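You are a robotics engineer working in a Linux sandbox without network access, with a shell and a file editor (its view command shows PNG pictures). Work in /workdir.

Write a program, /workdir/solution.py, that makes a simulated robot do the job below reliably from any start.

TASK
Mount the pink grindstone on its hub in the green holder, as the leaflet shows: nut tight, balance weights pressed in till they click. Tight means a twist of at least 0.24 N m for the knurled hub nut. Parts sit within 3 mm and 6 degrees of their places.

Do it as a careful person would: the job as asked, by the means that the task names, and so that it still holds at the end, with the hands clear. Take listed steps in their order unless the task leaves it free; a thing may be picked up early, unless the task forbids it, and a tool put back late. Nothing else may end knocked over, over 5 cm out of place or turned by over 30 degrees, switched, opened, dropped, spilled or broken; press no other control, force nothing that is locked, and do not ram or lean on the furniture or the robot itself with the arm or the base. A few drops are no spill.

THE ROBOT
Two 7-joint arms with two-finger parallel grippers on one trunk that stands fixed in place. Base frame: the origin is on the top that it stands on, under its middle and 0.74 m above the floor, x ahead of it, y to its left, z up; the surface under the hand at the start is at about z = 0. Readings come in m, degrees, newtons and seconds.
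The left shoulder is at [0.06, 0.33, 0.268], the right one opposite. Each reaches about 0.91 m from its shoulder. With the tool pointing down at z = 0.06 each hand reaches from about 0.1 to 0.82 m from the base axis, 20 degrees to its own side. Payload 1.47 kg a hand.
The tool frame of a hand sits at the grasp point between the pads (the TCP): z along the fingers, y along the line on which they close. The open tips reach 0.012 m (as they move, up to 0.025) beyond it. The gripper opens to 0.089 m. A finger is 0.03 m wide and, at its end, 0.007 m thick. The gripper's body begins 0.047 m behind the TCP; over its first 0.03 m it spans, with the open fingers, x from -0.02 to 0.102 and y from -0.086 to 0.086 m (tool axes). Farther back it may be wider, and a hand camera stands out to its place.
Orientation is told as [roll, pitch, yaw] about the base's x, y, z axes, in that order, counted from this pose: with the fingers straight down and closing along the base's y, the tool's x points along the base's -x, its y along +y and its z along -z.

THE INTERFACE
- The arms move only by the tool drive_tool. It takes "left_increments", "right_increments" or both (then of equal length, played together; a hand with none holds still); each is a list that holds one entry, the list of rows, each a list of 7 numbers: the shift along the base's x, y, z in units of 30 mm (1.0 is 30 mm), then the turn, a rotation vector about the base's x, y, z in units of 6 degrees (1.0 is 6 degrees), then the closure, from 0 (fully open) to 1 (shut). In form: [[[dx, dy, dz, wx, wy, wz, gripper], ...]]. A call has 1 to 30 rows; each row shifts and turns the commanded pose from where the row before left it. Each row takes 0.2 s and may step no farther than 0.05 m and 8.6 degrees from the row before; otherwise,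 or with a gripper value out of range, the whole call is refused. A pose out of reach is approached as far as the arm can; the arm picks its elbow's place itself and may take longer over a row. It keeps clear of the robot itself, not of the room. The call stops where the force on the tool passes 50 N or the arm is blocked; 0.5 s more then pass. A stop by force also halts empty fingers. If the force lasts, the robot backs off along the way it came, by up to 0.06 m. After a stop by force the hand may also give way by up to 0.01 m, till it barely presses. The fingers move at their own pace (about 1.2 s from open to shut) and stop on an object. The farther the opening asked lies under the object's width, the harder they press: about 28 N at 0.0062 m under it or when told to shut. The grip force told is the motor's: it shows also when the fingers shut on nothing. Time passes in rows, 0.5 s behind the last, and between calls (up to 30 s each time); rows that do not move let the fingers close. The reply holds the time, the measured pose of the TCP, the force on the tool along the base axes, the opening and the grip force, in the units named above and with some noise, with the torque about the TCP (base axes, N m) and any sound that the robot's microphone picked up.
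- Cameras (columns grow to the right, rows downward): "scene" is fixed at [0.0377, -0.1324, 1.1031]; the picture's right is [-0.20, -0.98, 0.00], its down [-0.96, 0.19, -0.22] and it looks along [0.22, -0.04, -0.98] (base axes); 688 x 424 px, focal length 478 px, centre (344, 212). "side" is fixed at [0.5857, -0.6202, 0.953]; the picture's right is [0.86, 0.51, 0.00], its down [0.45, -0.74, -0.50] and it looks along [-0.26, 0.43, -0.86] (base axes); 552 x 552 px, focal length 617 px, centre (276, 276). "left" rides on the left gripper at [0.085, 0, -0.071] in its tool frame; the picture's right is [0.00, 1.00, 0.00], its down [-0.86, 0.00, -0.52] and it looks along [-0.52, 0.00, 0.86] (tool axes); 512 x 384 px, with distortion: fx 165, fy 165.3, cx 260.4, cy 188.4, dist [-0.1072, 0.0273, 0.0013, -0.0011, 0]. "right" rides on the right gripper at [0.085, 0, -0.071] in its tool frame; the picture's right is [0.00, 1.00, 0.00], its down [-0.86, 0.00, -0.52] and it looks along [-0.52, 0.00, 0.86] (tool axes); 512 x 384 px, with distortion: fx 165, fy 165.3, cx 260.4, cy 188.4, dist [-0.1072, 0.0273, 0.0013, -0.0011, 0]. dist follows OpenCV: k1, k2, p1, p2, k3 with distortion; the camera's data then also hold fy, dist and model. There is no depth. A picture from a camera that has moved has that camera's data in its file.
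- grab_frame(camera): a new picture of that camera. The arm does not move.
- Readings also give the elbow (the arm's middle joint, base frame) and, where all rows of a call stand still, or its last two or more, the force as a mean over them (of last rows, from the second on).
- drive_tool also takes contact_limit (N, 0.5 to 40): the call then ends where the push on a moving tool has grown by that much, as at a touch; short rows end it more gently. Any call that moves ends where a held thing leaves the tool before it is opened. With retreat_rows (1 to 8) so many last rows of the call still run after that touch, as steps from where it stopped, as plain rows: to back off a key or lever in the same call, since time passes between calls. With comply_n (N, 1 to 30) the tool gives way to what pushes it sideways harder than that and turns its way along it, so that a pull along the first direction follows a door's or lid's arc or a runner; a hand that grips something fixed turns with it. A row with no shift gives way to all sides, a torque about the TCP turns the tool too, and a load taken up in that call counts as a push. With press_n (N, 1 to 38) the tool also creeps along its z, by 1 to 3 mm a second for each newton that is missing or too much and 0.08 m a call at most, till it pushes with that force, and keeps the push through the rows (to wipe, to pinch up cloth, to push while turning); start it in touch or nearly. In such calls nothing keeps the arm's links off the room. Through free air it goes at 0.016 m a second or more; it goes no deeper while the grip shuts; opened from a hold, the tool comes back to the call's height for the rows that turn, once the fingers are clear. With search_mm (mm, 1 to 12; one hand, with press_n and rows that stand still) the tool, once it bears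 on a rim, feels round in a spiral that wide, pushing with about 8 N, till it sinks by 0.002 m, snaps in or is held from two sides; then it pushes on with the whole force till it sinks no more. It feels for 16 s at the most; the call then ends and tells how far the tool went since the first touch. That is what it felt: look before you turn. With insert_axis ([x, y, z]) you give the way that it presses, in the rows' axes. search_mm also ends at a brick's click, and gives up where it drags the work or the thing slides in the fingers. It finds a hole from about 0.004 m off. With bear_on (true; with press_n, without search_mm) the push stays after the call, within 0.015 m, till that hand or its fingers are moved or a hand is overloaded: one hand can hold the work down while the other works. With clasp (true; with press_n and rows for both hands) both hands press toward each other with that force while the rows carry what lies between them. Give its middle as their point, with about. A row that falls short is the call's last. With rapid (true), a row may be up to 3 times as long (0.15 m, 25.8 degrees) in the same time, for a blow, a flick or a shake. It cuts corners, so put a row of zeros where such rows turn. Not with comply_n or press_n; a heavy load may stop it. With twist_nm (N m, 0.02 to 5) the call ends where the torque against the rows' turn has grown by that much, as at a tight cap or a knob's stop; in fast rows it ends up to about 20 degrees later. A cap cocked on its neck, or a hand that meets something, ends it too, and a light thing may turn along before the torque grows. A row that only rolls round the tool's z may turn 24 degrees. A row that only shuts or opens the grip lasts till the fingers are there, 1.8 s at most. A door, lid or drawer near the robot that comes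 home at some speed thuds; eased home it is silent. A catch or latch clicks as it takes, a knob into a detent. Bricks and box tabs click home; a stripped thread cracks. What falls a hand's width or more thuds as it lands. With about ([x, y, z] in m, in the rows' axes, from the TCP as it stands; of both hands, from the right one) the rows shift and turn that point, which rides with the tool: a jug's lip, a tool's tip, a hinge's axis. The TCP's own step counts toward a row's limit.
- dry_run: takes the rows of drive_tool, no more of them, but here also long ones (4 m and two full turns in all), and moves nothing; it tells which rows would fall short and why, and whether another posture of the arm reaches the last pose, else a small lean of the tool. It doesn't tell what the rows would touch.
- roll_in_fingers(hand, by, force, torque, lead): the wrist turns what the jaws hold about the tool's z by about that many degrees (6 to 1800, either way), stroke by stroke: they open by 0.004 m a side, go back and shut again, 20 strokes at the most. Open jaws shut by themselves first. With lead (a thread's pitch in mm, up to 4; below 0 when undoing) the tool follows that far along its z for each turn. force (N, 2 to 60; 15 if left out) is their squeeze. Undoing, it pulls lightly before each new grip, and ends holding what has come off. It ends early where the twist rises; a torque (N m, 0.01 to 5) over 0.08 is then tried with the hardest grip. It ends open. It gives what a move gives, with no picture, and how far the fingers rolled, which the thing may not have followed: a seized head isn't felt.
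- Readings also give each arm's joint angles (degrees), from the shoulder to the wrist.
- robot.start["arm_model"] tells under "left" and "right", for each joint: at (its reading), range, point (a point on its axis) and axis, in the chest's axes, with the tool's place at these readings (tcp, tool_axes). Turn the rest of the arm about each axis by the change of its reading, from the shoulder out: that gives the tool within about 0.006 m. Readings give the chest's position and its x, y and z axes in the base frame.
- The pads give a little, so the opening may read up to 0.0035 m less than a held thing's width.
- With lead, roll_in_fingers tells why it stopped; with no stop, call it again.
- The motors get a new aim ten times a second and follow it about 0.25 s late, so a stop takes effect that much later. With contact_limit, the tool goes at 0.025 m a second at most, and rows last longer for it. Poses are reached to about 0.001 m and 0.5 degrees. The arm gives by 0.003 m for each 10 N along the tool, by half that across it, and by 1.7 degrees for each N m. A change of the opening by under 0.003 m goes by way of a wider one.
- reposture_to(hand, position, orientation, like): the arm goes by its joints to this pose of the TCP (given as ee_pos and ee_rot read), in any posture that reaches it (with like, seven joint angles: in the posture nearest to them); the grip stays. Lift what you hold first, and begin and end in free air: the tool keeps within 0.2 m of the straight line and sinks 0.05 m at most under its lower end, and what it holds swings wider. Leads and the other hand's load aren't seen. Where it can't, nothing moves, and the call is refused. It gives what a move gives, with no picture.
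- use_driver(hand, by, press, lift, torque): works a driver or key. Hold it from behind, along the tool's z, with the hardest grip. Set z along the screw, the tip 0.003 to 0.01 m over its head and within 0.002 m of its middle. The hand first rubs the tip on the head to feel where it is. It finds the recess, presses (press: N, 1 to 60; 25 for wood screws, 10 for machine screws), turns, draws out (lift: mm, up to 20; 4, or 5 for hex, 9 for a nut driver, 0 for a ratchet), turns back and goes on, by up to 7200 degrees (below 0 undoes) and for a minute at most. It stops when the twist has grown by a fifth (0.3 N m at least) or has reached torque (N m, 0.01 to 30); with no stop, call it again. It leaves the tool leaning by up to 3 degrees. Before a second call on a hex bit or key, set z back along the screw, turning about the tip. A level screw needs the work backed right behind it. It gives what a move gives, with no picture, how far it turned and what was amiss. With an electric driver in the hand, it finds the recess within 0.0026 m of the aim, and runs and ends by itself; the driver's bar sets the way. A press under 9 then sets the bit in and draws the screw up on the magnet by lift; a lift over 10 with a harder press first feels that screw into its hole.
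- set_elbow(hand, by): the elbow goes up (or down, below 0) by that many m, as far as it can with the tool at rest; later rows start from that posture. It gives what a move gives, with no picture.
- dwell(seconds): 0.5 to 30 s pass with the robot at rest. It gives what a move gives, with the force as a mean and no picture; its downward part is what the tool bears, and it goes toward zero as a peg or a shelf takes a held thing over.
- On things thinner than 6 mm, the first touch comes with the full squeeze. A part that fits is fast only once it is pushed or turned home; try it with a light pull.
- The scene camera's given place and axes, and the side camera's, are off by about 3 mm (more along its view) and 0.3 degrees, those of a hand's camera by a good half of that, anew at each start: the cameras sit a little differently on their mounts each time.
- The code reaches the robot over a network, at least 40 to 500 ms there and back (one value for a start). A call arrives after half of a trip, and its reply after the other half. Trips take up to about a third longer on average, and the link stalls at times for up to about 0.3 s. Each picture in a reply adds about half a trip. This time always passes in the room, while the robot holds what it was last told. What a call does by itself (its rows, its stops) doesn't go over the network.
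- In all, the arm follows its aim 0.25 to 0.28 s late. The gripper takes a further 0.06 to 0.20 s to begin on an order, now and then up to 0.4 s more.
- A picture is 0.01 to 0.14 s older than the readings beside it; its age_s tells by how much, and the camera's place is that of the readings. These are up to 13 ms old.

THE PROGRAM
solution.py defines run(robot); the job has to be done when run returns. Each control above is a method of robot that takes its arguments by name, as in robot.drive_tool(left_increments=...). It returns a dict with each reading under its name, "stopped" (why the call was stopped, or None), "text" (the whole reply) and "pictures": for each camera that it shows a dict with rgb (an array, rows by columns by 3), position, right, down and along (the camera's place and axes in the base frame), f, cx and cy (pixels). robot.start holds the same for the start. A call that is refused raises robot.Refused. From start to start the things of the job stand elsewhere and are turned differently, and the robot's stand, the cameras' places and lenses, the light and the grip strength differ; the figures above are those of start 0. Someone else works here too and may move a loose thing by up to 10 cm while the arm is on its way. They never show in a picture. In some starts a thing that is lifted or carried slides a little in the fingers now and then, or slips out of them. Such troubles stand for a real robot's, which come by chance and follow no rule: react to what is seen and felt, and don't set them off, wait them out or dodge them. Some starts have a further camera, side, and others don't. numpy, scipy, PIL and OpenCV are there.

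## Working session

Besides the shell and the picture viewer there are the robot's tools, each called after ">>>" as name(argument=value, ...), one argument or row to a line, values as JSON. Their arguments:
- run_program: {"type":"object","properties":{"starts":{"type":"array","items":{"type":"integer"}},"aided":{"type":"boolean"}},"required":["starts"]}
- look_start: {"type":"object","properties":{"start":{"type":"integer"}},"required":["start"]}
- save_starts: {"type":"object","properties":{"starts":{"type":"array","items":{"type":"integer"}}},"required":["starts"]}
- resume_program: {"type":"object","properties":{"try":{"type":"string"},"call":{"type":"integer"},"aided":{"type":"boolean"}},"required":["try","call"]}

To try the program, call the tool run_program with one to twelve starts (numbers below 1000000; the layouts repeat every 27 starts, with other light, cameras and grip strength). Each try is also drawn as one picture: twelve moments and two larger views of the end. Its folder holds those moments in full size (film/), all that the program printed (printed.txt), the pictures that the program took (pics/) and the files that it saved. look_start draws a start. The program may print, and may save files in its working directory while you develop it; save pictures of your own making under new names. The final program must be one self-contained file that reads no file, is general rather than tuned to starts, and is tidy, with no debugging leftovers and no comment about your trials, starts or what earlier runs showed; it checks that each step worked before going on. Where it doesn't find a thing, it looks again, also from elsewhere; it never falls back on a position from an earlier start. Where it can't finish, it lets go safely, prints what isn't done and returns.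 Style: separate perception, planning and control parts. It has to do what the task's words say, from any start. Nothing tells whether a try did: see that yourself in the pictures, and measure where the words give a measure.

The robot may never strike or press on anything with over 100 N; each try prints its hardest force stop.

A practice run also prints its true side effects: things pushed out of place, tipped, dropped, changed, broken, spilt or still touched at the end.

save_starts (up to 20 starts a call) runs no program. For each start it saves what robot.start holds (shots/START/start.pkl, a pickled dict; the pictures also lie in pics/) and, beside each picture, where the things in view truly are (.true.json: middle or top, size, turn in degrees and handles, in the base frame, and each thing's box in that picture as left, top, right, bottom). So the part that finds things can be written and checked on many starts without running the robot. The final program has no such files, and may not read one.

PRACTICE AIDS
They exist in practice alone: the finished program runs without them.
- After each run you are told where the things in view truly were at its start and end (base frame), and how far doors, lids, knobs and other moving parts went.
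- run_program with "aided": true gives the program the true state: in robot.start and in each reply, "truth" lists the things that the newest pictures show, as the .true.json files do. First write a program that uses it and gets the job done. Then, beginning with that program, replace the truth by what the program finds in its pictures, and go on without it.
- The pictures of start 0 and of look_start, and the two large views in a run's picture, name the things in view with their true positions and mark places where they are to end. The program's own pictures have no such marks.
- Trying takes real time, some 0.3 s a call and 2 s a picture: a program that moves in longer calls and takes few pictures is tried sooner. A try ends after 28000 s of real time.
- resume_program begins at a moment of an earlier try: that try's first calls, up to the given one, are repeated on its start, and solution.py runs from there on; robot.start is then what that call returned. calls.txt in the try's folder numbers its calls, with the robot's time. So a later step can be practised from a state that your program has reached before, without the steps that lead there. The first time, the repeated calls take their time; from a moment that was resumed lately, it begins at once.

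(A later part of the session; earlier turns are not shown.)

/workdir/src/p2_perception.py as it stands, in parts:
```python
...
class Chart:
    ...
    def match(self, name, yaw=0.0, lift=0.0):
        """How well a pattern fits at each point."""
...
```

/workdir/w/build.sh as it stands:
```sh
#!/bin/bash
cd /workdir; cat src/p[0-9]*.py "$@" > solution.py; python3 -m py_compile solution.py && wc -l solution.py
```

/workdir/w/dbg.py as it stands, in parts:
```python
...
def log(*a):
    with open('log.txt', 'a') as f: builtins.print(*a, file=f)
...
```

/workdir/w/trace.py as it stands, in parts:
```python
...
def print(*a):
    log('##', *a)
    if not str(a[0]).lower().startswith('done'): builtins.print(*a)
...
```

>>> run_program(
  starts=[100,101,102,103,104,105,107,108,109,110,111,112],
  aided=true,
)

```text
start 100: the program ran to its end; ended at 838 s after 441 calls; force stops 0; side effects: none; picture: runs/038_start100/film.png
truly, at the start (base frame, m): wheel hub middle [0.098, -0.074, 0.035], turned -75.0 degrees; blue card blotter middle [0.086, 0.173, 0.021], turned -50.0 degrees; pink grindstone middle [0.427, -0.285, 0.038], turned -48.0 degrees; blue card blotter middle [0.148, 0.1, 0.021], turned -50.0 degrees; outer flange middle [0.184, -0.223, 0.006], turned 112.0 degrees; knurled hub nut middle [0.346, -0.455, 0.01], turned 119.0 degrees; brass balance weight middle [0.265, -0.436, 0.012], turned -9.0 degrees; brass balance weight middle [0.355, -0.049, 0.012], turned -83.0 degrees; brass balance weight middle [0.459, -0.497, 0.012], turned -94.0 degrees; leaflet middle [0.515, 0.034, 0.133], turned -42.0 degrees; weight block middle [0.399, -0.393, 0.007], turned -45.0 degrees; wheel rest middle [0.427, -0.285, 0.019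], turned -48.0 degrees
truly, at the end (base frame, m): wheel hub middle [0.286, -0.173, 0.066], turned 133.0 degrees; blue card blotter middle [0.286, -0.173, 0.073], turned -38.0 degrees; pink grindstone middle [0.286, -0.174, 0.065], turned -64.0 degrees; blue card blotter middle [0.287, -0.173, 0.056], turned -122.0 degrees; outer flange middle [0.287, -0.173, 0.08], turned 72.0 degrees; knurled hub nut middle [0.286, -0.173, 0.095], turned 119.0 degrees; brass balance weight middle [0.27, -0.188, 0.091], turned -87.0 degrees; brass balance weight middle [0.282, -0.152, 0.091], turned -11.0 degrees; brass balance weight middle [0.307, -0.18, 0.091], turned -52.0 degrees; blotter board middle [0.117, 0.136, 0.013], turned -50.0 degrees; weight block middle [0.399, -0.393, 0.007], turned -45.0 degrees; wheel rest middle [0.427, -0.286, 0.019], turned -47.0 degrees
Setback: the flange slipped out of the left hand.

start 101: the program ran to its end; ended at 783 s after 372 calls; force stops 0; side effects: none; picture: runs/038_start101/film.png
truly, at the start (base frame, m): wheel hub middle [0.043, -0.162, 0.035], turned -29.0 degrees; blue card blotter middle [0.039, 0.203, 0.021], turned -54.0 degrees; pink grindstone middle [0.441, -0.2, 0.038], turned -35.0 degrees; blue card blotter middle [0.095, 0.125, 0.021], turned -54.0 degrees; outer flange middle [0.257, 0.285, 0.006], turned -170.0 degrees; knurled hub nut middle [0.363, -0.026, 0.01], turned -138.0 degrees; brass balance weight middle [0.357, -0.416, 0.012], turned 5.0 degrees; brass balance weight middle [0.244, -0.014, 0.012], turned 44.0 degrees; brass balance weight middle [0.317, -0.33, 0.012], turned 80.0 degrees; leaflet middle [0.468, 0.078, 0.133], turned -42.0 degrees; weight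 block middle [0.4, -0.322, 0.007], turned -45.0 degrees; wheel rest middle [0.441, -0.2, 0.019], turned -35.0 degrees; black crate middle [0.817, -0.152, 0.052], turned -42.0 degrees
truly, at the end (base frame, m): wheel hub middle [0.286, -0.103, 0.066], turned -46.0 degrees; blue card blotter middle [0.286, -0.103, 0.073], turned -117.0 degrees; pink grindstone middle [0.287, -0.103, 0.065], turned 5.0 degrees; blue card blotter middle [0.287, -0.103, 0.056], turned -87.0 degrees; outer flange middle [0.286, -0.103, 0.08], turned 69.0 degrees; knurled hub nut middle [0.286, -0.103, 0.095], turned 177.0 degrees; brass balance weight middle [0.307, -0.111, 0.091], turned 46.0 degrees; brass balance weight middle [0.269, -0.117, 0.091], turned 145.0 degrees; brass balance weight middle [0.283, -0.082, 0.091], turned -134.0 degrees; blotter board middle [0.067, 0.164, 0.013], turned -54.0 degrees; weight block middle [0.4, -0.322, 0.007], turned -45.0 degrees; leaflet middle [0.468, 0.078, 0.133], turned -42.0 degrees

start 102: the program ran to its end; ended at 728 s after 404 calls; force stops 0; side effects: none; picture: runs/038_start102/film.png
truly, at the start (base frame, m): wheel hub middle [0.155, 0.03, 0.035], turned 144.0 degrees; blue card blotter middle [0.34, 0.331, 0.021], turned -91.0 degrees; pink grindstone middle [0.374, -0.246, 0.038], turned -86.0 degrees; blue card blotter middle [0.338, 0.235, 0.021], turned -91.0 degrees; outer flange middle [0.209, 0.269, 0.006], turned -139.0 degrees; knurled hub nut middle [0.239, 0.085, 0.01], turned -141.0 degrees; brass balance weight middle [0.421, -0.02, 0.012], turned -160.0 degrees; brass balance weight middle [0.097, -0.241, 0.012], turned 76.0 degrees; brass balance weight middle [0.448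, -0.142, 0.012], turned 27.0 degrees; wheel rest middle [0.374, -0.246, 0.019], turned -86.0 degrees; leaflet middle [0.587, -0.098, 0.133], turned -89.0 degrees; weight block middle [0.255, -0.31, 0.007], turned -90.0 degrees; black crate middle [0.67, -0.485, 0.052], turned -87.0 degrees; blotter board middle [0.339, 0.283, 0.013], turned -91.0 degrees
truly, at the end (base frame, m): wheel hub middle [0.33, -0.075, 0.066], turned 88.0 degrees; blue card blotter middle [0.33, -0.075, 0.073], turned 178.0 degrees; pink grindstone middle [0.33, -0.075, 0.065], turned -77.0 degrees; blue card blotter middle [0.33, -0.075, 0.056], turned -106.0 degrees; outer flange middle [0.33, -0.075, 0.08], turned -159.0 degrees; knurled hub nut middle [0.33, -0.075, 0.095], turned 120.0 degrees; brass balance weight middle [0.352, -0.078, 0.091], turned 131.0 degrees; brass balance weight middle [0.323, -0.054, 0.091], turned 142.0 degrees; brass balance weight middle [0.317, -0.092, 0.091], turned 77.0 degrees; weight block middle [0.255, -0.31, 0.007], turned -90.0 degrees; wheel rest middle [0.374, -0.246, 0.019], turned -86.0 degrees; blotter board middle [0.339, 0.283, 0.013], turned -91.0 degrees; black crate middle [0.67, -0.485, 0.052], turned -87.0 degrees
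Setback: the flange slipped out of the right hand.

start 103: the program ran to its end; ended at 730 s after 390 calls; force stops 0; side effects: none; picture: runs/038_start103/film.png
truly, at the start (base frame, m): wheel hub middle [0.118, 0.157, 0.035], turned 64.0 degrees; blue card blotter middle [0.479, 0.085, 0.021], turned -86.0 degrees; pink grindstone middle [0.384, -0.358, 0.038], turned -87.0 degrees; blue card blotter middle [0.486, -0.011, 0.021], turned -86.0 degrees; outer flange middle [0.364, 0.004, 0.006], turned 108.0 degrees; knurled hub nut middle [0.312, -0.29, 0.01], turned -116.0 degrees; brass balance weight middle [0.151, -0.081, 0.012], turned 78.0 degrees; brass balance weight middle [0.143, -0.413, 0.012], turned -55.0 degrees; brass balance weight middle [0.252, -0.098, 0.012], turned 126.0 degrees; wheel rest middle [0.384, -0.358, 0.019], turned -87.0 degrees; weight block middle [0.255, -0.41, 0.007], turned -90.0 degrees; blotter board middle [0.483, 0.037, 0.013], turned -86.0 degrees; leaflet middle [0.634, -0.148, 0.133], turned -89.0 degrees; black crate middle [0.67, -0.585, 0.052], turned -87.0 degrees
truly, at the end (base frame, m): wheel hub middle [0.33, -0.175, 0.066], turned 0.0 degrees; blue card blotter middle [0.33, -0.175, 0.073], turned -42.0 degrees; pink grindstone middle [0.33, -0.176, 0.065], turned -72.0 degrees; blue card blotter middle [0.33, -0.176, 0.056], turned -117.0 degrees; outer flange middle [0.33, -0.175, 0.08], turned 121.0 degrees; knurled hub nut middle [0.33, -0.175, 0.095], turned -75.0 degrees; brass balance weight middle [0.349, -0.164, 0.091], turned 94.0 degrees; brass balance weight middle [0.331, -0.197, 0.091], turned -98.0 degrees; brass balance weight middle [0.311, -0.164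, 0.091], turned 127.0 degrees; blotter board middle [0.483, 0.037, 0.013], turned -86.0 degrees

start 104: the program ran to its end; ended at 768 s after 369 calls; force stops 0; side effects: none; picture: runs/038_start104/film.png
truly, at the start (base frame, m): wheel hub middle [0.296, -0.028, 0.035], turned -37.0 degrees; blue card blotter middle [0.178, 0.111, 0.021], turned -24.0 degrees; pink grindstone middle [0.536, -0.341, 0.038], turned -39.0 degrees; blue card blotter middle [0.266, 0.071, 0.021], turned -24.0 degrees; outer flange middle [0.148, -0.048, 0.006], turned 59.0 degrees; knurled hub nut middle [0.403, -0.3, 0.01], turned 158.0 degrees; brass balance weight middle [0.286, -0.345, 0.012], turned -125.0 degrees; brass balance weight middle [0.375, -0.036, 0.012], turned -19.0 degrees; brass balance weight middle [0.619, -0.453, 0.012], turned -16.0 degrees; leaflet middle [0.569, 0.061, 0.133], turned -49.0 degrees; weight block middle [0.47, -0.393, 0.007], turned -45.0 degrees; wheel rest middle [0.536, -0.341, 0.019], turned -39.0 degrees; blotter board middle [0.222, 0.091, 0.013], turned -24.0 degrees
truly, at the end (base frame, m): wheel hub middle [0.357, -0.173, 0.066], turned 43.0 degrees; blue card blotter middle [0.357, -0.173, 0.056], turned -90.0 degrees; pink grindstone middle [0.357, -0.173, 0.065], turned -68.0 degrees; blue card blotter middle [0.357, -0.173, 0.073], turned -71.0 degrees; outer flange middle [0.357, -0.174, 0.08], turned 42.0 degrees; knurled hub nut middle [0.357, -0.173, 0.095], turned 169.0 degrees; brass balance weight middle [0.335, -0.178, 0.091], turned -7.0 degrees; brass balance weight middle [0.371, -0.19, 0.091], turned -141.0 degrees; brass balance weight middle [0.363, -0.153, 0.091], turned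 9.0 degrees; blotter board middle [0.222, 0.091, 0.013], turned -24.0 degrees; leaflet middle [0.569, 0.061, 0.133], turned -49.0 degrees; weight block middle [0.47, -0.393, 0.007], turned -45.0 degrees

start 105: the program ran to its end; ended at 724 s after 350 calls; force stops 0; side effects: none; picture: runs/038_start105/film.png
truly, at the start (base frame, m): wheel hub middle [0.436, 0.293, 0.035], turned 27.0 degrees; blue card blotter middle [0.255, 0.216, 0.021], turned -128.0 degrees; pink grindstone middle [0.28, -0.266, 0.038], turned -85.0 degrees; blue card blotter middle [0.196, 0.14, 0.021], turned -128.0 degrees; outer flange middle [0.127, 0.002, 0.006], turned 96.0 degrees; knurled hub nut middle [0.366, 0.053, 0.01], turned 155.0 degrees; brass balance weight middle [0.225, -0.45, 0.012], turned -114.0 degrees; brass balance weight middle [0.229, 0.022, 0.012], turned -101.0 degrees; brass balance weight middle [0.374, -0.401, 0.012], turned 26.0 degrees; leaflet middle [0.53, -0.034, 0.133], turned -98.0 degrees; wheel rest middle [0.28, -0.266, 0.019], turned -85.0 degrees; weight block middle [0.205, -0.31, 0.007], turned -90.0 degrees; black crate middle [0.62, -0.485, 0.052], turned -87.0 degrees; blotter board middle [0.226, 0.178, 0.013], turned -128.0 degrees
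truly, at the end (base frame, m): wheel hub middle [0.28, -0.075, 0.066], turned -1.0 degrees; blue card blotter middle [0.28, -0.075, 0.056], turned -114.0 degrees; pink grindstone middle [0.28, -0.075, 0.065], turned -128.0 degrees; blue card blotter middle [0.28, -0.075, 0.073], turned -129.0 degrees; outer flange middle [0.28, -0.075, 0.08], turned 91.0 degrees; knurled hub nut middle [0.28, -0.075, 0.095], turned 118.0 degrees; brass balance weight middle [0.269, -0.094, 0.091], turned -155.0 degrees; brass balance weight middle [0.269, -0.056, 0.091], turned -100.0 degrees; brass balance weight middle [0.302, -0.075, 0.091], turned 81.0 degrees; blotter board middle [0.226, 0.178, 0.013], turned -128.0 degrees; wheel rest middle [0.28, -0.265, 0.019], turned -85.0 degrees; weight block middle [0.205, -0.31, 0.007], turned -90.0 degrees; leaflet middle [0.53, -0.034, 0.133], turned -98.0 degrees; black crate middle [0.62, -0.485, 0.052], turned -87.0 degrees

start 107: the program ran to its end; ended at 772 s after 355 calls; force stops 0; side effects: none; picture: runs/038_start107/film.png
truly, at the start (base frame, m): wheel hub middle [0.193, -0.258, 0.035], turned -50.0 degrees; blue card blotter middle [0.222, 0.099, 0.021], turned -74.0 degrees; pink grindstone middle [0.494, -0.25, 0.038], turned -32.0 degrees; blue card blotter middle [0.248, 0.007, 0.021], turned -74.0 degrees; outer flange middle [0.108, 0.011, 0.006], turned 42.0 degrees; knurled hub nut middle [0.369, -0.311, 0.01], turned -4.0 degrees; brass balance weight middle [0.409, -0.474, 0.006], turned -31.0 degrees; brass balance weight middle [0.26, -0.19, 0.012], turned -117.0 degrees; brass balance weight middle [0.429, -0.366, 0.012], turned 48.0 degrees; leaflet middle [0.533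, 0.089, 0.133], turned -36.0 degrees; wheel rest middle [0.494, -0.25, 0.019], turned -32.0 degrees; weight block middle [0.424, -0.439, 0.007], turned -33.0 degrees; blotter board middle [0.235, 0.053, 0.013], turned -74.0 degrees
truly, at the end (base frame, m): wheel hub middle [0.357, -0.173, 0.066], turned -47.0 degrees; blue card blotter middle [0.357, -0.173, 0.056], turned -130.0 degrees; pink grindstone middle [0.357, -0.173, 0.065], turned -35.0 degrees; blue card blotter middle [0.357, -0.173, 0.073], turned -126.0 degrees; outer flange middle [0.357, -0.174, 0.08], turned 40.0 degrees; knurled hub nut middle [0.357, -0.173, 0.095], turned 10.0 degrees; brass balance weight middle [0.364, -0.153, 0.091], turned 57.0 degrees; brass balance weight middle [0.371, -0.19, 0.091], turned -3.0 degrees; brass balance weight middle [0.335, -0.177, 0.091], turned 177.0 degrees; blotter board middle [0.235, 0.053, 0.013], turned -74.0 degrees; leaflet middle [0.533, 0.089, 0.133], turned -36.0 degrees; weight block middle [0.424, -0.439, 0.007], turned -33.0 degrees

start 108: the program ran to its end; ended at 837 s after 389 calls; force stops 0; side effects: none; picture: runs/038_start108/film.png
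truly, at the start (base frame, m): wheel hub middle [0.425, -0.079, 0.035], turned 134.0 degrees; blue card blotter middle [0.428, 0.16, 0.021], turned -83.0 degrees; pink grindstone middle [0.395, -0.31, 0.038], turned -81.0 degrees; blue card blotter middle [0.441, 0.065, 0.021], turned -83.0 degrees; outer flange middle [0.225, -0.016, 0.006], turned 105.0 degrees; knurled hub nut middle [0.301, -0.582, 0.01], turned 59.0 degrees; brass balance weight middle [0.17, -0.195, 0.012], turned 155.0 degrees; brass balance weight middle [0.141, -0.408, 0.012], turned 80.0 degrees; brass balance weight middle [0.392, -0.19, 0.012], turned -22.0 degrees; weight block middle [0.255, -0.41, 0.007], turned -90.0 degrees; wheel rest middle [0.395, -0.31, 0.019], turned -81.0 degrees; blotter board middle [0.434, 0.112, 0.013], turned -83.0 degrees; leaflet middle [0.64, -0.178, 0.133], turned -87.0 degrees
truly, at the end (base frame, m): wheel hub middle [0.33, -0.175, 0.066], turned -179.0 degrees; blue card blotter middle [0.33, -0.175, 0.073], turned -50.0 degrees; pink grindstone middle [0.33, -0.175, 0.065], turned -54.0 degrees; blue card blotter middle [0.33, -0.175, 0.056], turned -81.0 degrees; outer flange middle [0.33, -0.175, 0.08], turned 76.0 degrees; knurled hub nut middle [0.33, -0.175, 0.095], turned 150.0 degrees; brass balance weight middle [0.315, -0.191, 0.091], turned -82.0 degrees; brass balance weight middle [0.351, -0.181, 0.091], turned 113.0 degrees; brass balance weight middle [0.324, -0.154, 0.091], turned -19.0 degrees; blotter board middle [0.434, 0.112, 0.013], turned -83.0 degrees; weight block middle [0.255, -0.41, 0.007], turned -90.0 degrees; wheel rest middle [0.395, -0.31, 0.019], turned -82.0 degrees

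start 109: the program ran to its end; ended at 708 s after 368 calls; force stops 0; side effects: none; picture: runs/038_start109/film.png
truly, at the start (base frame, m): wheel hub middle [0.203, 0.4, 0.035], turned -172.0 degrees; blue card blotter middle [0.176, 0.211, 0.021], turned -112.0 degrees; pink grindstone middle [0.233, -0.278, 0.038], turned -113.0 degrees; blue card blotter middle [0.14, 0.122, 0.021], turned -112.0 degrees; outer flange middle [0.304, 0.023, 0.006], turned 25.0 degrees; knurled hub nut middle [0.337, -0.124, 0.01], turned 72.0 degrees; brass balance weight middle [0.139, -0.068, 0.012], turned -166.0 degrees; brass balance weight middle [0.217, 0.049, 0.012], turned 154.0 degrees; brass balance weight middle [0.405, -0.086, 0.012], turned 151.0 degrees; leaflet middle [0.539, -0.077, 0.133], turned -86.0 degrees; wheel rest middle [0.233, -0.278, 0.019], turned -113.0 degrees; blotter board middle [0.158, 0.167, 0.013], turned -112.0 degrees; weight block middle [0.155, -0.31, 0.007], turned -90.0 degrees; black crate middle [0.57, -0.485, 0.052], turned -87.0 degrees
truly, at the end (base frame, m): wheel hub middle [0.23, -0.075, 0.066], turned 92.0 degrees; blue card blotter middle [0.23, -0.075, 0.073], turned -170.0 degrees; pink grindstone middle [0.23, -0.075, 0.065], turned -100.0 degrees; blue card blotter middle [0.23, -0.075, 0.056], turned -123.0 degrees; outer flange middle [0.23, -0.075, 0.08], turned 23.0 degrees; knurled hub nut middle [0.23, -0.075, 0.095], turned 58.0 degrees; brass balance weight middle [0.239, -0.095, 0.091], turned -52.0 degrees; brass balance weight middle [0.244, -0.057, 0.091], turned 117.0 degrees; brass balance weight middle [0.209, -0.072, 0.091], turned 145.0 degrees; blotter board middle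 [0.158, 0.167, 0.013], turned -112.0 degrees; wheel rest middle [0.233, -0.278, 0.019], turned -113.0 degrees; weight block middle [0.155, -0.31, 0.007], turned -90.0 degrees

start 110: the program ran to its end; ended at 583 s after 413 calls; force stops 0; side effects: gw nut on the floor; picture: runs/038_start110/film.png
truly, at the start (base frame, m): wheel hub middle [0.421, -0.044, 0.035], turned -145.0 degrees; blue card blotter middle [0.293, 0.267, 0.021], turned -61.0 degrees; pink grindstone middle [0.362, -0.323, 0.038], turned -106.0 degrees; blue card blotter middle [0.339, 0.183, 0.021], turned -61.0 degrees; outer flange middle [0.188, 0.202, 0.006], turned 58.0 degrees; knurled hub nut middle [0.304, 0.074, 0.01], turned 124.0 degrees; brass balance weight middle [0.219, -0.182, 0.012], turned 92.0 degrees; brass balance weight middle [0.31, -0.182, 0.012], turned -170.0 degrees; brass balance weight middle [0.239, -0.095, 0.012], turned 129.0 degrees; wheel rest middle [0.362, -0.323, 0.019], turned -106.0 degrees; weight block middle [0.255, -0.31, 0.007], turned -90.0 degrees; leaflet middle [0.634, -0.065, 0.133], turned -84.0 degrees; black crate middle [0.67, -0.485, 0.052], turned -87.0 degrees; blotter board middle [0.316, 0.225, 0.013], turned -61.0 degrees
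truly, at the end (base frame, m): wheel hub middle [0.33, -0.075, 0.066], turned -90.0 degrees; blue card blotter middle [0.33, -0.075, 0.056], turned -44.0 degrees; pink grindstone middle [0.33, -0.075, 0.065], turned -101.0 degrees; blue card blotter middle [0.33, -0.075, 0.073], turned -33.0 degrees; outer flange middle [0.33, -0.075, 0.08], turned 30.0 degrees; knurled hub nut middle [-0.424, 0.127, -0.725], turned 12.0 degrees; brass balance weight middle [0.31, -0.182, 0.012], turned -170.0 degrees; brass balance weight middle [0.239, -0.095, 0.012], turned 129.0 degrees; blotter board middle [0.316, 0.225, 0.013], turned -61.0 degrees; wheel rest middle [0.362, -0.323, 0.019], turned -107.0 degrees; weight block middle [0.255, -0.31, 0.007], turned -90.0 degrees; leaflet middle [0.634, -0.065, 0.133], turned -84.0 degrees
Setback: the nut slipped out of the left hand.
Stopped: no loose nut is to be seen in a pose from which it can be mounted. Not done: nut on the stud, nut tight, first weight in, second weight in, third weight in.

start 111: the program ran to its end; ended at 727 s after 384 calls; force stops 0; side effects: none; picture: runs/038_start111/film.png
truly, at the start (base frame, m): wheel hub middle [0.22, 0.332, 0.035], turned 68.0 degrees; blue card blotter middle [0.417, 0.322, 0.021], turned -116.0 degrees; pink grindstone middle [0.352, -0.205, 0.038], turned -122.0 degrees; blue card blotter middle [0.376, 0.235, 0.021], turned -116.0 degrees; outer flange middle [0.329, 0.069, 0.006], turned -167.0 degrees; knurled hub nut middle [0.109, -0.139, 0.01], turned 11.0 degrees; brass balance weight middle [0.243, -0.005, 0.012], turned 71.0 degrees; brass balance weight middle [0.184, -0.115, 0.012], turned 120.0 degrees; brass balance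 weight middle [0.346, -0.35, 0.012], turned 64.0 degrees; wheel rest middle [0.352, -0.205, 0.019], turned -122.0 degrees; leaflet middle [0.596, -0.073, 0.133], turned -92.0 degrees; weight block middle [0.255, -0.31, 0.007], turned -90.0 degrees; blotter board middle [0.396, 0.278, 0.013], turned -116.0 degrees; black crate middle [0.67, -0.485, 0.052], turned -87.0 degrees
truly, at the end (base frame, m): wheel hub middle [0.33, -0.075, 0.066], turned -2.0 degrees; blue card blotter middle [0.33, -0.075, 0.073], turned -133.0 degrees; pink grindstone middle [0.33, -0.075, 0.065], turned -114.0 degrees; blue card blotter middle [0.33, -0.075, 0.056], turned -133.0 degrees; outer flange middle [0.33, -0.075, 0.08], turned 177.0 degrees; knurled hub nut middle [0.33, -0.075, 0.095], turned -6.0 degrees; brass balance weight middle [0.311, -0.085, 0.091], turned 126.0 degrees; brass balance weight middle [0.331, -0.054, 0.091], turned -171.0 degrees; brass balance weight middle [0.348, -0.087, 0.091], turned 28.0 degrees; weight block middle [0.255, -0.31, 0.007], turned -90.0 degrees; blotter board middle [0.396, 0.278, 0.013], turned -116.0 degrees; wheel rest middle [0.351, -0.205, 0.019], turned -122.0 degrees; leaflet middle [0.596, -0.073, 0.133], turned -92.0 degrees

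start 112: the program ran to its end; ended at 907 s after 359 calls; force stops 0; side effects: none; picture: runs/038_start112/film.png
truly, at the start (base frame, m): wheel hub middle [0.247, 0.367, 0.035], turned 60.0 degrees; blue card blotter middle [0.408, 0.318, 0.021], turned -87.0 degrees; pink grindstone middle [0.335, -0.221, 0.038], turned -74.0 degrees; blue card blotter middle [0.413, 0.222, 0.021], turned -87.0 degrees; outer flange middle [0.183, 0.08, 0.006], turned 33.0 degrees; knurled hub nut middle [0.315, 0.043, 0.01], turned -157.0 degrees; brass balance weight middle [0.2, -0.411, 0.012], turned 138.0 degrees; brass balance weight middle [0.405, -0.37, 0.012], turned 67.0 degrees; brass balance weight middle [0.105, -0.225, 0.012], turned -14.0 degrees; leaflet middle [0.631, -0.075, 0.133], turned -98.0 degrees; weight block middle [0.255, -0.31, 0.007], turned -90.0 degrees; wheel rest middle [0.335, -0.221, 0.019], turned -74.0 degrees; blotter board middle [0.41, 0.27, 0.013], turned -87.0 degrees
truly, at the end (base frame, m): wheel hub middle [0.33, -0.075, 0.066], turned -2.0 degrees; blue card blotter middle [0.33, -0.075, 0.073], turned -134.0 degrees; pink grindstone middle [0.33, -0.075, 0.065], turned -76.0 degrees; blue card blotter middle [0.33, -0.075, 0.056], turned -165.0 degrees; outer flange middle [0.33, -0.075, 0.08], turned -1.0 degrees; knurled hub nut middle [0.33, -0.075, 0.095], turned 170.0 degrees; brass balance weight middle [0.349, -0.064, 0.091], turned -163.0 degrees; brass balance weight middle [0.311, -0.064, 0.091], turned -174.0 degrees; brass balance weight middle [0.329, -0.097, 0.091], turned -120.0 degrees; weight block middle [0.255, -0.31, 0.007], turned -90.0 degrees; wheel rest middle [0.335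, -0.221, 0.019], turned -74.0 degrees
```

```bash
cd /workdir; python3 w/sm.py 038 | cut -c1-420; n=$(grep -n "nut slipped" runs/038_start110/log.txt | head -1 | cut -d: -f1); sed -n "$((n-16)),$((n+12))p" runs/038_start110/log.txt | cut -c1-220; sed -n 138,200p src/p8_job.py
```

```text
100 hu:l0 slid6 !inspect hu:l7 | bl:r0 | set_aside fl:l15 (thud) {the flange slipped out of the left hand.} search_near st:-0.009 | bl:r15 | fl:l0 srch | nu:r0 | | we:r0 (snap) | we:l0 (snap) | we:r0 (snap) |
101 REF REF feel_way hu:l-15 | bl:r0 | st:-0.009 | bl:r-15 | fl:l-30 | nu:l15 | | we:r0 (snap) | we:r0 (snap) | we:l15 srch (snap) |
102 hu:l0 | bl:r0 | st:-0.009 | bl:l0 | fl:r-15 (thud) {the flange slipped out of the right hand.} search_near search_near !inspect fl:r0 | nu:r0 | | we:l0 (snap) | we:l0 (snap) | we:l-28 (snap) |
103 search_bench hu:r15 | bl:l0 | st:-0.009 | bl:r0 | fl:l0 | nu:r-15 | | we:l0 (snap) | we:l0 (snap) | we:r-28 (snap) |
104 hu:l0 | bl:r0 !inspect press | st:-0.009 | bl:r0 | fl:l0 | nu:r0 | | we:r0 (snap) | we:l0 (snap) | we:l15 (snap) |
105 hu:l0 | bl:r0 | st:-0.009 | bl:r0 | fl:r-15 | nu:l0 | | we:r0 (snap) | we:r0 (snap) | we:r15 (snap) |
107 hu:l-15 | bl:r0 | st:-0.009 | bl:r0 slid3 slid2 | fl:r-15 | nu:r0 | | we:r45 (snap) | we:r0 (snap) | we:l0 (snap) |
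108 hu:l0 | bl:l0 | set_aside we:r0 st:-0.009 | bl:r0 | fl:l0 | nu:r0 | | we:r0 (snap) | we:l15 (snap) | we:r-28 (snap) |
109 hu:l-15 | bl:r0 | st:-0.009 | bl:r15 | fl:r-15 | nu:l15 | | we:r0 (snap) | we:l0 (snap) | we:l0 (snap) |
110 hu:l0 | bl:r0 | st:-0.009 | bl:r0 | fl:r15 | nu:l0 {the nut slipped out of the left hand.} (thud, thud) search_near search_bench search_near search_near search_near search_near search_near search_near search_near search_near REF REF feel_way REF REF feel_way search_near search_near search_near search_near search_near search_near search_near {Stopped: no loose nut is to be seen in a pose from which it can be mount
111 hu:l-15 | bl:r0 | st:-0.009 !inspect press | bl:l0 | fl:l0 | nu:l15 | | we:l0 (snap) | we:r0 (snap) | we:l0 srch (snap) |
112 hu:l-15 | bl:r0 | st:-0.009 | bl:l0 | fl:r0 | nu:r15 | | we:r0 (snap) | we:r-15 (snap) | we:l-28 (snap) |
    337.4 repos r  [ 249.8 -330.1  388.1] [-0.3, 0.3, 179.9] F [-0.6, 0.7, -0.1] Mz -0.01 w 0.072 0.0 dq0 
    340.8 repos l  [303.7  73.8 152.2] [-0.1, 0.0, -90.0] F [-0.2, -0.6, -0.4] Mz 0.0 w 0.043 0.0 dq3 
>> grasp [nut [304.2  74.    0. ] ax [0. 0.]; left [304.  74. 153.] yaw -90 pitch 0 c0.1; nut [-0.   0.  29.7] ax [0. 0.]]
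    342.0 dwell l  [304.1  74.  152.7] [0.0, -0.1, -90.1] F [0.6, 0.1, 0.7] Mz -0.02 w 0.043 0.0  
   view 54 left persist/start_nut/fetch/take_up/grasp
   SHARE nut 1.00
   FIT confirm nut [304.2  74.5   0. ] ax [0. 0.] s0.67 ERR [ 0.2  0.5 -1. ] tilt 0 yaw 124.0
    344.3 drive l  [303.9  74.6  56.8] [-0.1, -0.1, -90.1] F [0.5, 0.1, 0.4] Mz 0.03 w 0.043 0.1  
    345.4 dwell l  [304.   74.4  57.1] [0.0, -0.1, -90.1] F [-0.4, -0.1, -0.7] Mz -0.02 w 0.043 0.0  
   view 55 left persist/start_nut/fetch/take_up/grasp
   SHARE nut 1.00
   FIT confirm nut [303.8  74.8   0. ] ax [0. 0.] s0.44 ERR [-0.2  0.8 -1. ] tilt 0 yaw 124.0
    347.8 drive l contact_limit=5 [303.9  75.3  29.7] [0.0, -0.1, -90.1] F [0.4, -0.1, 0.1] Mz 0.03 w 0.043 0.0  
    349.0 drive l  [304.   74.9  29.7] [-0.1, 0.2, -89.7] F [-0.4, -0.4, 0.5] Mz 0.03 w 0.0298 20.4  
    350.4 drive l  [304.2  75.5  37.6] [-0.1, 0.2, -89.7] F [0.2, -0.8, -0.9] Mz 0.02 w 0.0298 20.2  
    352.6 drive l  [303.4  73.7 152.9] [0.1, 0.0, -90.2] F [-0.2, 0.0, 0.4] Mz -0.01 w 0.0199 0.1  
## Setback: the nut slipped out of the left hand.
>> release [left]
    353.9 drive l  [303.4  73.7 152.8] [0.1, 0.0, -90.2] F [0.6, -0.6, 1.1] Mz 0.01 w 0.0432 0.1  
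    355.6 drive l  [304.2  73.1 167.8] [0.1, 0.0, -90.2] F [0.9, 0.0, -0.6] Mz -0.02 w 0.0432 0.0  
      > heard: thud, thud
    356.9 drive l  [304.9  73.9 172.7] [0.1, 0.0, -90.2] F [-1.0, 0.1, -0.6] Mz -0.01 w 0.0432 0.1  
<< release nut [303.5  73.5 123.2] ax [-0.1  0. ]
>> search_near [[0.3034 0.0735 0.1322]]
    357.9 repos l  [332.6  74.7 162. ] [0.0, 5.0, -90.2] F [0.2, 0.1, -0.7] Mz -0.02 w 0.0432 0.0 dq0 
    358.9 dwell l  [332.3  74.8 162.1] [0.2, 5.0, -90.2] F [0.7, -0.3, 0.5] Mz 0.02 w 0.0432 0.1  
   view 56 left persist/lose/search_for/search_near/look_from
    360.4 repos l  [197.   -2.4 162.4] [0.5, 5.1, -105.0] F [0.1, -0.6, 0.2] Mz -0.01 w 0.0432 0.1 dq3 
    361.4 dwell l  [198.2  -2.2 162.3] [0.1, 4.9, -105.0] F [0.8, -0.8, -0.2] Mz -0.02 w 0.0432 0.1  

    def check_grip(self, hand):
        """Measures how the part sits between the fingers."""
        views = self.scout.look(hand)
        self.pilot.check_hold(hand)
        part, _ = fit_held(views, self.in_hand(hand), self.rig.rotation(hand)[:, 1])
        self.pilot.held[hand] = self.in_tool_axes(hand, part)

    def bring(self, hand, seats, entry):
        """Takes the held part, upright, to just over the height at which it enters a seat; gives that seat."""
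        options = seats(self.pilot.held[hand])
        stance = self.pilot.reach_any(self.planner.placings(hand, self.pilot.held[hand], options))
        if not stance:
            raise Setback(f"the {hand} arm finds no way to the place of the {self.pilot.held[hand].kind}")
        seat = min((foot for foot, _ in options), key=lambda foot: level_gap(foot, self.in_hand(hand).foot))
        for clearance in (0.014, 0.004):
            self.check_grip(hand)
            position = seat * [1, 1, 0] + (entry + clearance) * UP - stance.rotation @ self.pilot.held[hand].foot
            self.rig.align(hand, position, stance.rotation, speed=0.025, contact_limit=6)
        return seat

    def rise(self, hand, seat):
        """How far the held part is over its seat."""
        return self.in_hand(hand).foot[2] - seat[2]

    def lower(self, hand, seat, force):
        """Lowers the held part till it bears on something."""
        self.pilot.check_hold(hand)
        self.rig.feel([hand], -(self.rise(hand, seat) + 0.004) * UP, force)

    def feel_in(self, hand, seat, force, search_mm=3):
        """Lowers the held part; if it bears on a rim, feels round for the way in. Tells whether it is in."""
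        self.lower(hand, seat, force)
        if self.rise(hand, seat) > 0.003:
            self.check_grip(hand)
        if self.rise(hand, seat) > 0.003:
            self.rig.stand(hand, 3, press_n=force, search_mm=search_mm, insert_axis=[0, 0, -1])
        return self.rise(hand, seat) < 0.003

    def release(self, hand):
        """Lets go and rises clear; gives the part as it was last held."""
        part, rig = self.in_hand(hand), self.rig
        rig.set_opening(hand, self.pilot.held[hand].span + (0.008 if part.kind == "weight" else JAW_ROOM))
        self.pilot.held[hand] = None
        self.withdraw(hand)
        return part

    def withdraw(self, hand):
        rig = self.rig
        rig.shift(hand, backing(rig.rotation(hand), 0.015), speed=0.03)
        rig.shift(hand, max(CARRY_HEIGHT + 0.03 - rig.position(hand)[2], 0.005) * UP)

    def press(self, point, yaws, opening, force):
        """Feels down with the fingertips towards a point of the stack; tells how far over it they met something."""
        stance = self.pilot.reach_any(self.planner.pressings(point, yaws, opening))
        if not stance:
            raise Trouble("no hand gets over the stack to press on it")
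        rig, hand = self.rig, stance.hand
        rig.set_opening(hand, opening)
        touching, way = point + tip_depth(opening) * UP, STUD_TOP + 0.008 - point[2]
        rig.align(hand, touching + way * UP, stance.rotation, contact_limit=5)
        rig.feel([hand], -(way + 0.003 + 0.0003 * force) * UP, force)
        rise = rig.position(hand)[2] - touching[2]
```

```bash
cd /workdir; cat > w/c46.py <<'EOF'
import glob,re,numpy as np,sys
for f in sorted(glob.glob('/workdir/runs/*/log.txt')):
    if len(sys.argv)>1 and f.split('/')[3]<sys.argv[1]: continue
    L=open(f).read().split('\n')
    for i,l in enumerate(L):
        m=re.search(r'the (\w+) slipped out of the (\w+)',l)
        if not m or any('DROP' in x for x in L[max(i-14,0):i]): continue
        mv=[x for x in L[max(i-14,0):i] if re.match(r'\s+[\d.]+ (drive|repos|dwell) '+m[2][0],x)]
        def info(x): return x.split()[0]+' '+x.split()[1]+' '+re.sub(r'\s+',' ',re.search(r'\[[^\]]*\]',x)[0])+' '+' '.join(x.split(' w ')[1].split()[:2])
        notes=[x for x in L[i:i+400] if '>> note' in x and m[1] in x][:1]
        print(f.split('/')[3],m[1],'|',' -> '.join(map(info,mv[-2:])),'|',[re.sub(r'\s+',' ',y) for x in notes for y in re.findall(m[1]+r' (\[[^\]]*\] ax \[[^\]]*\])',x)][:3])
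EOF
python3 w/c46.py | cut -c1-250
```

```text
015_start8 nut | 547.5 drive [ 173.6 -153. 149.5] 0.0002 17.4 -> 549.5 repos [328.2 -74.6 155.7] 0.0002 17.1 | ['[ 180.1 -173.1 0. ] ax [0. 0.]']
017_start8 flange | 278.5 drive [169.2 38.2 32. ] 0.0574 21.3 -> 280.5 drive [168.2 38. 133.3] 0.0 18.3 | ['[169. 34. -0.] ax [0. 0.]']
018_start22 nut | 355.1 drive [ 311.5 -291.1 41.7] 0.0291 28.1 -> 357.6 drive [ 322. -325.5 155.4] 0.0 22.9 | []
018_start4 hub | 90.4 drive [248.9 367.7 65.3] 0.0249 25.8 -> 92.8 drive [278.8 374.9 170.4] 0.0 18.7 | ['[249.4 367.9 0. ] ax [0. 0.]']
019_start15 nut | 427.1 drive [ 272.4 -115.2 42. ] 0.0295 27.7 -> 429.4 drive [241.8 -98. 156.2] 0.0002 16.1 | ['[211.6 19.1 0. ] ax [0. 0.]']
019_start22 nut | 340.4 drive [ 312.5 -292.3 40.4] 0.029 28.2 -> 342.9 drive [ 321.8 -322.7 157.1] 0.0002 23.0 | ['[ 320.9 -305.2 0. ] ax [0. 0.]']
019_start22 weight | 682.1 drive [ 203.1 -475.4 153.7] 0.0119 28.0 -> 686.7 repos [ 330.6 -142.4 154.4] 0.0 20.3 | ['[ 309.1 -300.6 6. ] ax [57.2 3.2]']
019_start6 weight | 590.5 drive [200.9 -88.4 43.2] 0.0117 27.8 -> 592.7 drive [200.6 -87.5 158.7] 0.0002 16.5 | ['[ 152.4 -166.6 0. ] ax [0. 0.]', '[190.9 -93.6 6. ] ax [ 12.8 -55.8]']
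021_start56 flange | 450.1 drive [175.7 190.8 34.9] 0.0555 21.1 -> 452.4 drive [166.8 158.7 150. ] 0.0555 20.6 | ['[166. 159.7 -0. ] ax [0. 0.]']
023_start55 hub | 89.2 drive [232.7 417.6 180.2] 0.0248 22.1 -> 95.0 repos [299.6 9.4 196. ] 0.0002 17.2 | []
023_start56 nut | 643.9 drive [303.8 74.3 38.6] 0.0299 23.6 -> 646.3 drive [304.2 74.2 152.4] 0.0155 1.6 | ['[297.8 72.6 0. ] ax [0. 0.]']
024_start55 hub | 187.6 drive [352.1 228. 176.6] 0.0249 21.9 -> 190.0 repos [233.3 -69.1 180.8] 0.0 17.5 | []
024_start59 blotter | 612.7 drive [ 348.9 -172.3 84.5] 0.0549 0.0 -> 614.7 drive [ 365.1 -175.6 143.5] 0.0549 0.1 | []
024_start60 blotter | 267.3 drive [332.2 -76.3 84.7] 0.0551 0.0 -> 269.2 drive [336.4 -80.8 143.9] 0.0551 0.0 | []
024_start60 flange | 754.8 drive [403.5 65.3 37.6] 0.0 22.2 -> 756.4 drive [402.4 65.5 60.3] 0.0 22.9 | ['[401.1 68.7 0. ] ax [0. 0.]']
024_start64 hub | 109.3 drive [257.2 227.4 62. ] 0.0247 27.9 -> 111.3 drive [257.3 227.7 166.8] 0.0 22.2 | ['[258.1 226.6 0. ] ax [0. 0.]']
024_start64 nut | 520.8 drive [ 131. -102.3 37.4] 0.03 27.9 -> 523.0 drive [ 130.7 -106. 151.8] 0.0 21.8 | ['[141.4 -94.1 0. ] ax [0. 0.]']
025_start55 hub | 189.8 drive [350.1 230.3 177.4] 0.0249 19.3 -> 192.5 repos [230.3 -74.3 177.2] 0.0152 0.0 | ['[300.3 74.8 -0. ] ax [0. 0.]']
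025_start59 blotter | 577.5 drive [255.7 60.1 28.5] 0.0552 0.0 -> 579.9 drive [257.3 60.8 144.4] 0.0552 0.1 | ['[258.8 60.2 0. ] ax [0. 0.]']
025_start60 blotter | 332.5 drive [321.3 196.5 144.8] 0.0557 0.3 -> 335.4 repos [330.4 -74.2 144.9] 0.0552 0.1 | ['[352.9 79.1 7.5] ax [-12.1 12.1]']
028_start60 blotter | 243.9 drive [337.9 138.6 33.5] 0.0565 7.9 -> 247.3 drive [413.6 96.7 149. ] 0.0525 0.0 | ['[420.1 121.9 -0. ] ax [0. 0.]', '[236.4 186.4 20. ] ax [0. 0.]']
028_start65 weight | 1166.4 drive [149.3 -74.1 34.5] 0.0115 21.6 -> 1169.0 drive [147.7 -74.2 143.3] 0.002 0.0 | ['[ 383.5 -103.4 6. ] ax [ -8.1 -56.7]']
028_start69 flange | 406.1 drive [110.9 -92.6 31.9] 0.0567 22.4 -> 408.5 drive [109.4 -93.8 147.1] 0.049 0.0 | ['[102.2 -94.4 0. ] ax [0. 0.]']
028_start71 blotter | 311.2 drive [332. -44.2 29.5] 0.0528 0.1 -> 313.8 drive [257.5 0.7 148.2] 0.0528 0.1 | ['[228.5 79.2 20. ] ax [0. 0.]', '[330.9 -43.4 0. ] ax [0. 0.]']
029_start73 flange | 225.7 dwell [163.6 -94.1 150.5] 0.0577 28.2 -> 228.5 drive [155.9 -95.3 121.3] 0.0491 0.1 | ['[159.3 -92.3 -0. ] ax [0. 0.]']
029_start74 nut | 431.7 drive [365.1 -24. 40.6] 0.03 26.5 -> 433.5 drive [382.1 -5.9 135.4] 0.0196 0.0 | ['[363.9 -23.5 0. ] ax [0. 0.]']
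029_start77 weight | 831.9 drive [ 334.5 -357.9 156.7] 0.0121 19.2 -> 837.6 repos [ 358.1 -237.9 153. ] 0.0036 0.0 | ['[ 326.5 -336.6 6. ] ax [ -9.6 -56.5]']
030_start87 blotter | 484.1 drive [321.7 192.5 31.5] 0.0527 0.2 -> 487.0 drive [394.7 146. 148.2] 0.0529 0.1 | ['[322.4 192.3 0. ] ax [0. 0.]']
030_start87 blotter | 559.5 drive [321.9 193.5 28.6] 0.0528 0.1 -> 562.3 drive [397.5 149.9 148.4] 0.0528 0.2 | ['[322.3 192.9 0. ] ax [0. 0.]']
030_start87 blotter | 607.2 drive [324.7 190.9 28.9] 0.0516 0.1 -> 610.3 drive [432.2 128.7 148.1] 0.0516 0.0 | ['[320.8 191.2 0. ] ax [0. 0.]']
030_start87 blotter | 672.7 drive [319.4 187.2 32.7] 0.0499 0.0 -> 675.6 drive [394.3 149.6 148.6] 0.0521 0.1 | ['[319.1 186.4 0. ] ax [0. 0.]']
030_start87 blotter | 717.1 drive [322.4 184.2 28.9] 0.0527 0.1 -> 720.2 drive [429.4 122.1 148. ] 0.0527 0.0 | ['[318.7 185.6 0. ] ax [0. 0.]']
030_start87 blotter | 804.9 dwell [329.6 -75.3 121.9] 0.0565 6.1 -> 807.4 drive [330.5 -74.7 111.5] 0.053 0.0 | []
036_start65 flange | 697.8 drive [ 235.4 -213.2 31.2] 0.0567 19.7 -> 700.5 drive [ 236.3 -213.2 145.8] 0.0487 0.0 | ['[ 245.4 -164.7 0. ] ax [0. 0.]']
037_start69 blotter | 532.7 drive [168.1 34.5 44.6] 0.0528 0.1 -> 534.8 drive [168. 31.6 139.5] 0.0528 0.1 | ['[168.7 33.8 20. ] ax [0. 0.]']
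037_start69 weight | 1456.5 drive [ 497.5 -123.9 43.6] 0.0119 23.0 -> 1458.6 drive [ 496.9 -122.9 145.3] 0.0024 0.0 | ['[ 489.6 -131.5 0. ] ax [0. 0.]', '[420.2 -93. 0. ] ax [0. 0.]']
037_start71 blotter | 463.3 drive [216.9 203.2 32.1] 0.0535 0.0 -> 465.9 drive [156.3 143. 149.8] 0.0535 0.1 | ['[224.8 179.9 0. ] ax [0. 0.]', '[217.3 206.1 0. ] ax [0. 0.]']
037_start71 blotter | 512.5 drive [216. 206. 33.9] 0.0538 0.1 -> 515.0 drive [155.2 143.1 148. ] 0.0538 0.0 | ['[221.8 182.9 0. ] ax [0. 0.]', '[216.8 206.7 -0. ] ax [0. 0.]']
037_start71 blotter | 582.5 drive [214.7 208.2 33.3] 0.0515 0.0 -> 585.1 drive [155.8 144.2 148.1] 0.0522 0.0 | ['[216.9 195.4 0. ] ax [0. 0.]', '[211.1 217.9 0. ] ax [0. 0.]']
037_start71 blotter | 635.8 drive [209.3 214.1 32.6] 0.0523 0.0 -> 638.5 drive [145.9 105.5 148. ] 0.0523 0.0 | ['[214.2 201.6 0. ] ax [0. 0.]', '[210.4 222.6 0. ] ax [0. 0.]']
038_start100 flange | 255.2 drive [ 208.1 -200.5 149.7] 0.0578 27.6 -> 257.0 repos [164.5 -94.5 150.3] 0.0501 1.3 | ['[163. -90.3 0. ] ax [0. 0.]']
038_start102 flange | 292.9 drive [239.4 252.1 149.8] 0.0569 26.0 -> 295.0 repos [329.8 -75.9 149.9] 0.0489 0.0 | ['[284.4 198.1 0. ] ax [0. 0.]']
038_start110 nut | 350.4 drive [304.2 75.5 37.6] 0.0298 20.2 -> 352.6 drive [303.4 73.7 152.9] 0.0199 0.1 | []
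```

```bash
cd /workdir; sed -n 1,108p src/p1_model.py; sed -n 200,285p src/p8_job.py
```

```text
"""Mounts a grindstone on its hub in the holder, in the order of the leaflet:
hub, blotter, stone, blotter, outer flange, nut, three balance weights.

The file has five parts: model, perception, planning, control and the job itself.
Lengths are in metres and angles in degrees, in the robot's base frame unless said otherwise.
"""
import contextlib
import itertools
from dataclasses import dataclass, field, replace
from functools import cache, partial

import cv2
import numpy as np
from scipy import ndimage
from scipy.optimize import least_squares
from scipy.spatial.distance import cdist
from scipy.spatial.transform import Rotation

# ======================================================================================
# Model: the parts, the bench and the robot
# ======================================================================================

HANDS = ("left", "right")
UP = np.array([0.0, 0.0, 1.0])
TOOL_DOWN = np.diag([-1.0, 1.0, -1.0])


class Trouble(Exception):
    """The job cannot go on; the message tells what was seen or felt."""


class Setback(Trouble):
    """A step did not work, but may be tried again."""


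def unit(vectors):
    return vectors / np.maximum(np.linalg.norm(vectors, axis=-1, keepdims=True), 1e-12)


def heading(angle):
    """Level unit vector(s) at an angle from the base's x."""
    angle = np.radians(angle)
    return np.stack([np.cos(angle), np.sin(angle), np.zeros_like(angle)], axis=-1)


def azimuth(vector):
    return np.degrees(np.arctan2(vector[..., 1], vector[..., 0]))


def wrap(angle, period=360.0):
    return (angle + period / 2) % period - period / 2


def turn(vector):
    """Rotation matrix of a rotation vector."""
    return Rotation.from_rotvec(np.array(vector, float), degrees=True).as_matrix()


def tool_rotation(pitch, yaw):
    """Tool axes with a level closing line; a positive pitch raises the hand's camera."""
    return turn(np.multiply.outer(yaw, UP)) @ turn([0, pitch, 0]) @ TOOL_DOWN


def level_gap(a, b):
    return np.linalg.norm((a - b)[..., :2], axis=-1)


def lattice(*ranges):
    """All combinations of the values given for each coordinate, one to a row."""
    return np.stack(np.meshgrid(*ranges, indexing="ij"), axis=-1).reshape(-1, len(ranges))


def spaced(low, high, step):
    return np.linspace(low, high, int(np.ceil((high - low) / step - 1e-9)) + 1)


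def other(hand):
    return HANDS[1 - HANDS.index(hand)]


@dataclass(frozen=True)
class Shape:
    """A turned part: its sections as (radius, bottom, top) from the foot up, and its bore's radius.

    `gripped` is the section that the fingers hold; `toppled` are the leans at which it rests if it falls over.
    """
    sections: tuple
    bore: float = 0.0
    gripped: int = 0
    toppled: tuple = ()

    @property
    def radius(self):
        return max(section[0] for section in self.sections)

    @property
    def height(self):
        return self.sections[-1][2]

    @property
    def grip_width(self):
        return 2 * self.sections[self.gripped][0]

    def rest_height(self, lean):
        """How high the middle of the foot is over the lowest point."""
        sine, cosine = np.sin(np.radians(lean)), np.cos(np.radians(lean))
        return max(radius * sine - height * cosine for radius, *ends in self.sections for height in ends)

        rise = rig.position(hand)[2] - touching[2]
        rig.move(hand, stance.position, speed=0.05)
        return rise

    def put_down(self, hand):
        """Sets whatever is still in the hand down on what is beneath it; gives the part as it was last held."""
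        if self.pilot.holds(hand):
            self.rig.feel([hand], -(self.in_hand(hand).foot[2] + 0.004) * UP, 3, speed=0.02)
        return self.release(hand)


class StoneBearer:
    """Takes the stone from its rest to the hub between both hands."""

    def __init__(self, scout):
        self.scout, self.pilot, self.rig = scout, scout.pilot, scout.rig
        self.planner, self.bench = scout.planner, scout.bench
        self.cradle, self.stone, self.source = None, None, None

    def inward(self, hand):
        return unit(self.rig.rotation(hand)[:, 2] * [1, 1, 0])

    def go_to(self, foot, gap, speed, **options):
        ways = {hand: self.cradle.pose(hand, foot, gap)[0] - self.rig.position(hand) for hand in HANDS}
        return self.rig.move_both(ways, speed, **options)

    def squeeze(self, steps):
        """Brings the hands' push on the stone's rim to what its hold needs; tells whether that was reached."""
        wanted = CRADLE_FORCE if self.cradle.touch < 0 else CLASP_FORCE
        for _ in range(steps):
            lacks = {hand: wanted + self.rig.force(hand) @ self.inward(hand) for hand in HANDS}
            if np.mean(list(lacks.values())) < 1.5:
                return True
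            self.rig.move_both({hand: min(lacks[hand] / 2200, 0.003) * self.inward(hand) for hand in HANDS}, 0.01)
        return False

    def take(self, stone, cradle):
        """Lifts the stone; tells whether it came up."""
        rig, self.cradle, aloft = self.rig, cradle, carried(stone.foot, CRADLE_HEIGHT)
        for hand in HANDS:
            rig.set_opening(hand, cradle.opening)
            stance = self.planner.stance_at(hand, *cradle.pose(hand, aloft, cradle.free_gap))
            if not self.pilot.reach(stance, other_stays=hand == HANDS[1]):
                return False
        self.scout.expect(stone, self.scout.look(*HANDS))
        if not rig.reaches({hand: cradle.pose(hand, stone.foot, 0.0) for hand in HANDS}):
            return False
        self.go_to(stone.foot + 0.045 * UP, cradle.free_gap, 0.08)
        views = self.scout.look(*HANDS)
        if self.scout.confirm(stone, views) and not self.go_to(stone.foot, cradle.free_gap, 0.02, contact_limit=6):
            if not self.go_to(stone.foot, 0.001, 0.02, contact_limit=6) and self.squeeze(10):
                self.bench.parts.remove(stone)
                self.stone, self.source = stone, stone.foot
                self.bear(stone.foot + 0.012 * UP, 0.015)
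                self.check_hold()
                self.bear(aloft, 0.05)
                return True
            self.part_hands({hand: cradle.pose(hand, stone.foot, cradle.free_gap + 0.003)[0] for hand in HANDS})
        self.raise_hands()
        self.scout.expect(stone, views)
        return False

    def bear(self, foot, speed, swung=0.0):
        """Carries the stone to a place and a share of the swing.

        The robot stops when a finger loses touch; the hold is then checked before going on.
        """
        rig = self.rig
        for _ in range(ATTEMPTS):
            swing = np.mean([wrap(self.cradle.bearings[hand] + swung * self.cradle.swing - azimuth(-self.inward(hand)))
                             for hand in HANDS])
            held = [self.stone.seen_from(rig.rotation(hand), rig.position(hand)) for hand in HANDS]
            paths = rig.carrying(self.stone.foot, foot - self.stone.foot, swing * UP, speed)
            if not rig.reaches({hand: (places[-1], axes[-1]) for hand, (places, axes) in paths.items()}):
                raise Setback("the arms cannot both reach the stone's next place")
            stopped = rig.follow(paths)
            self.stone = Part("stone", np.mean([part.moved(rig.rotation(hand), rig.position(hand)).foot
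                                                for part, hand in zip(held, HANDS)], axis=0))
            if not stopped:
                return
            self.check_hold()
        raise Setback("the arms were stopped again and again while they carried the stone")

    def check_hold(self):
        """Renews the squeeze and measures how the stone lies between the hands."""
        felt = self.squeeze(3)
```

```bash
cd /workdir; w/build.sh; awk 'length>120' solution.py; grep -n "DBG\|pickle\|open(\|truth" solution.py; rm -rf w/src_bak_039; cp -r src w/src_bak_039; python3 - <<'EOF'
import ast,re
s=open('/workdir/solution.py').read();t=ast.parse(s)
names=[n.name for n in ast.walk(t) if isinstance(n,(ast.FunctionDef,ast.ClassDef))]+[x.id for n in t.body if isinstance(n,ast.Assign) for tg in n.targets for x in ast.walk(tg) if isinstance(x,ast.Name)]
print([n for n in set(names) if len(re.findall(r'\b'+n+r'\b',s))<2])
EOF
```

```text
2505 solution.py
[]
```

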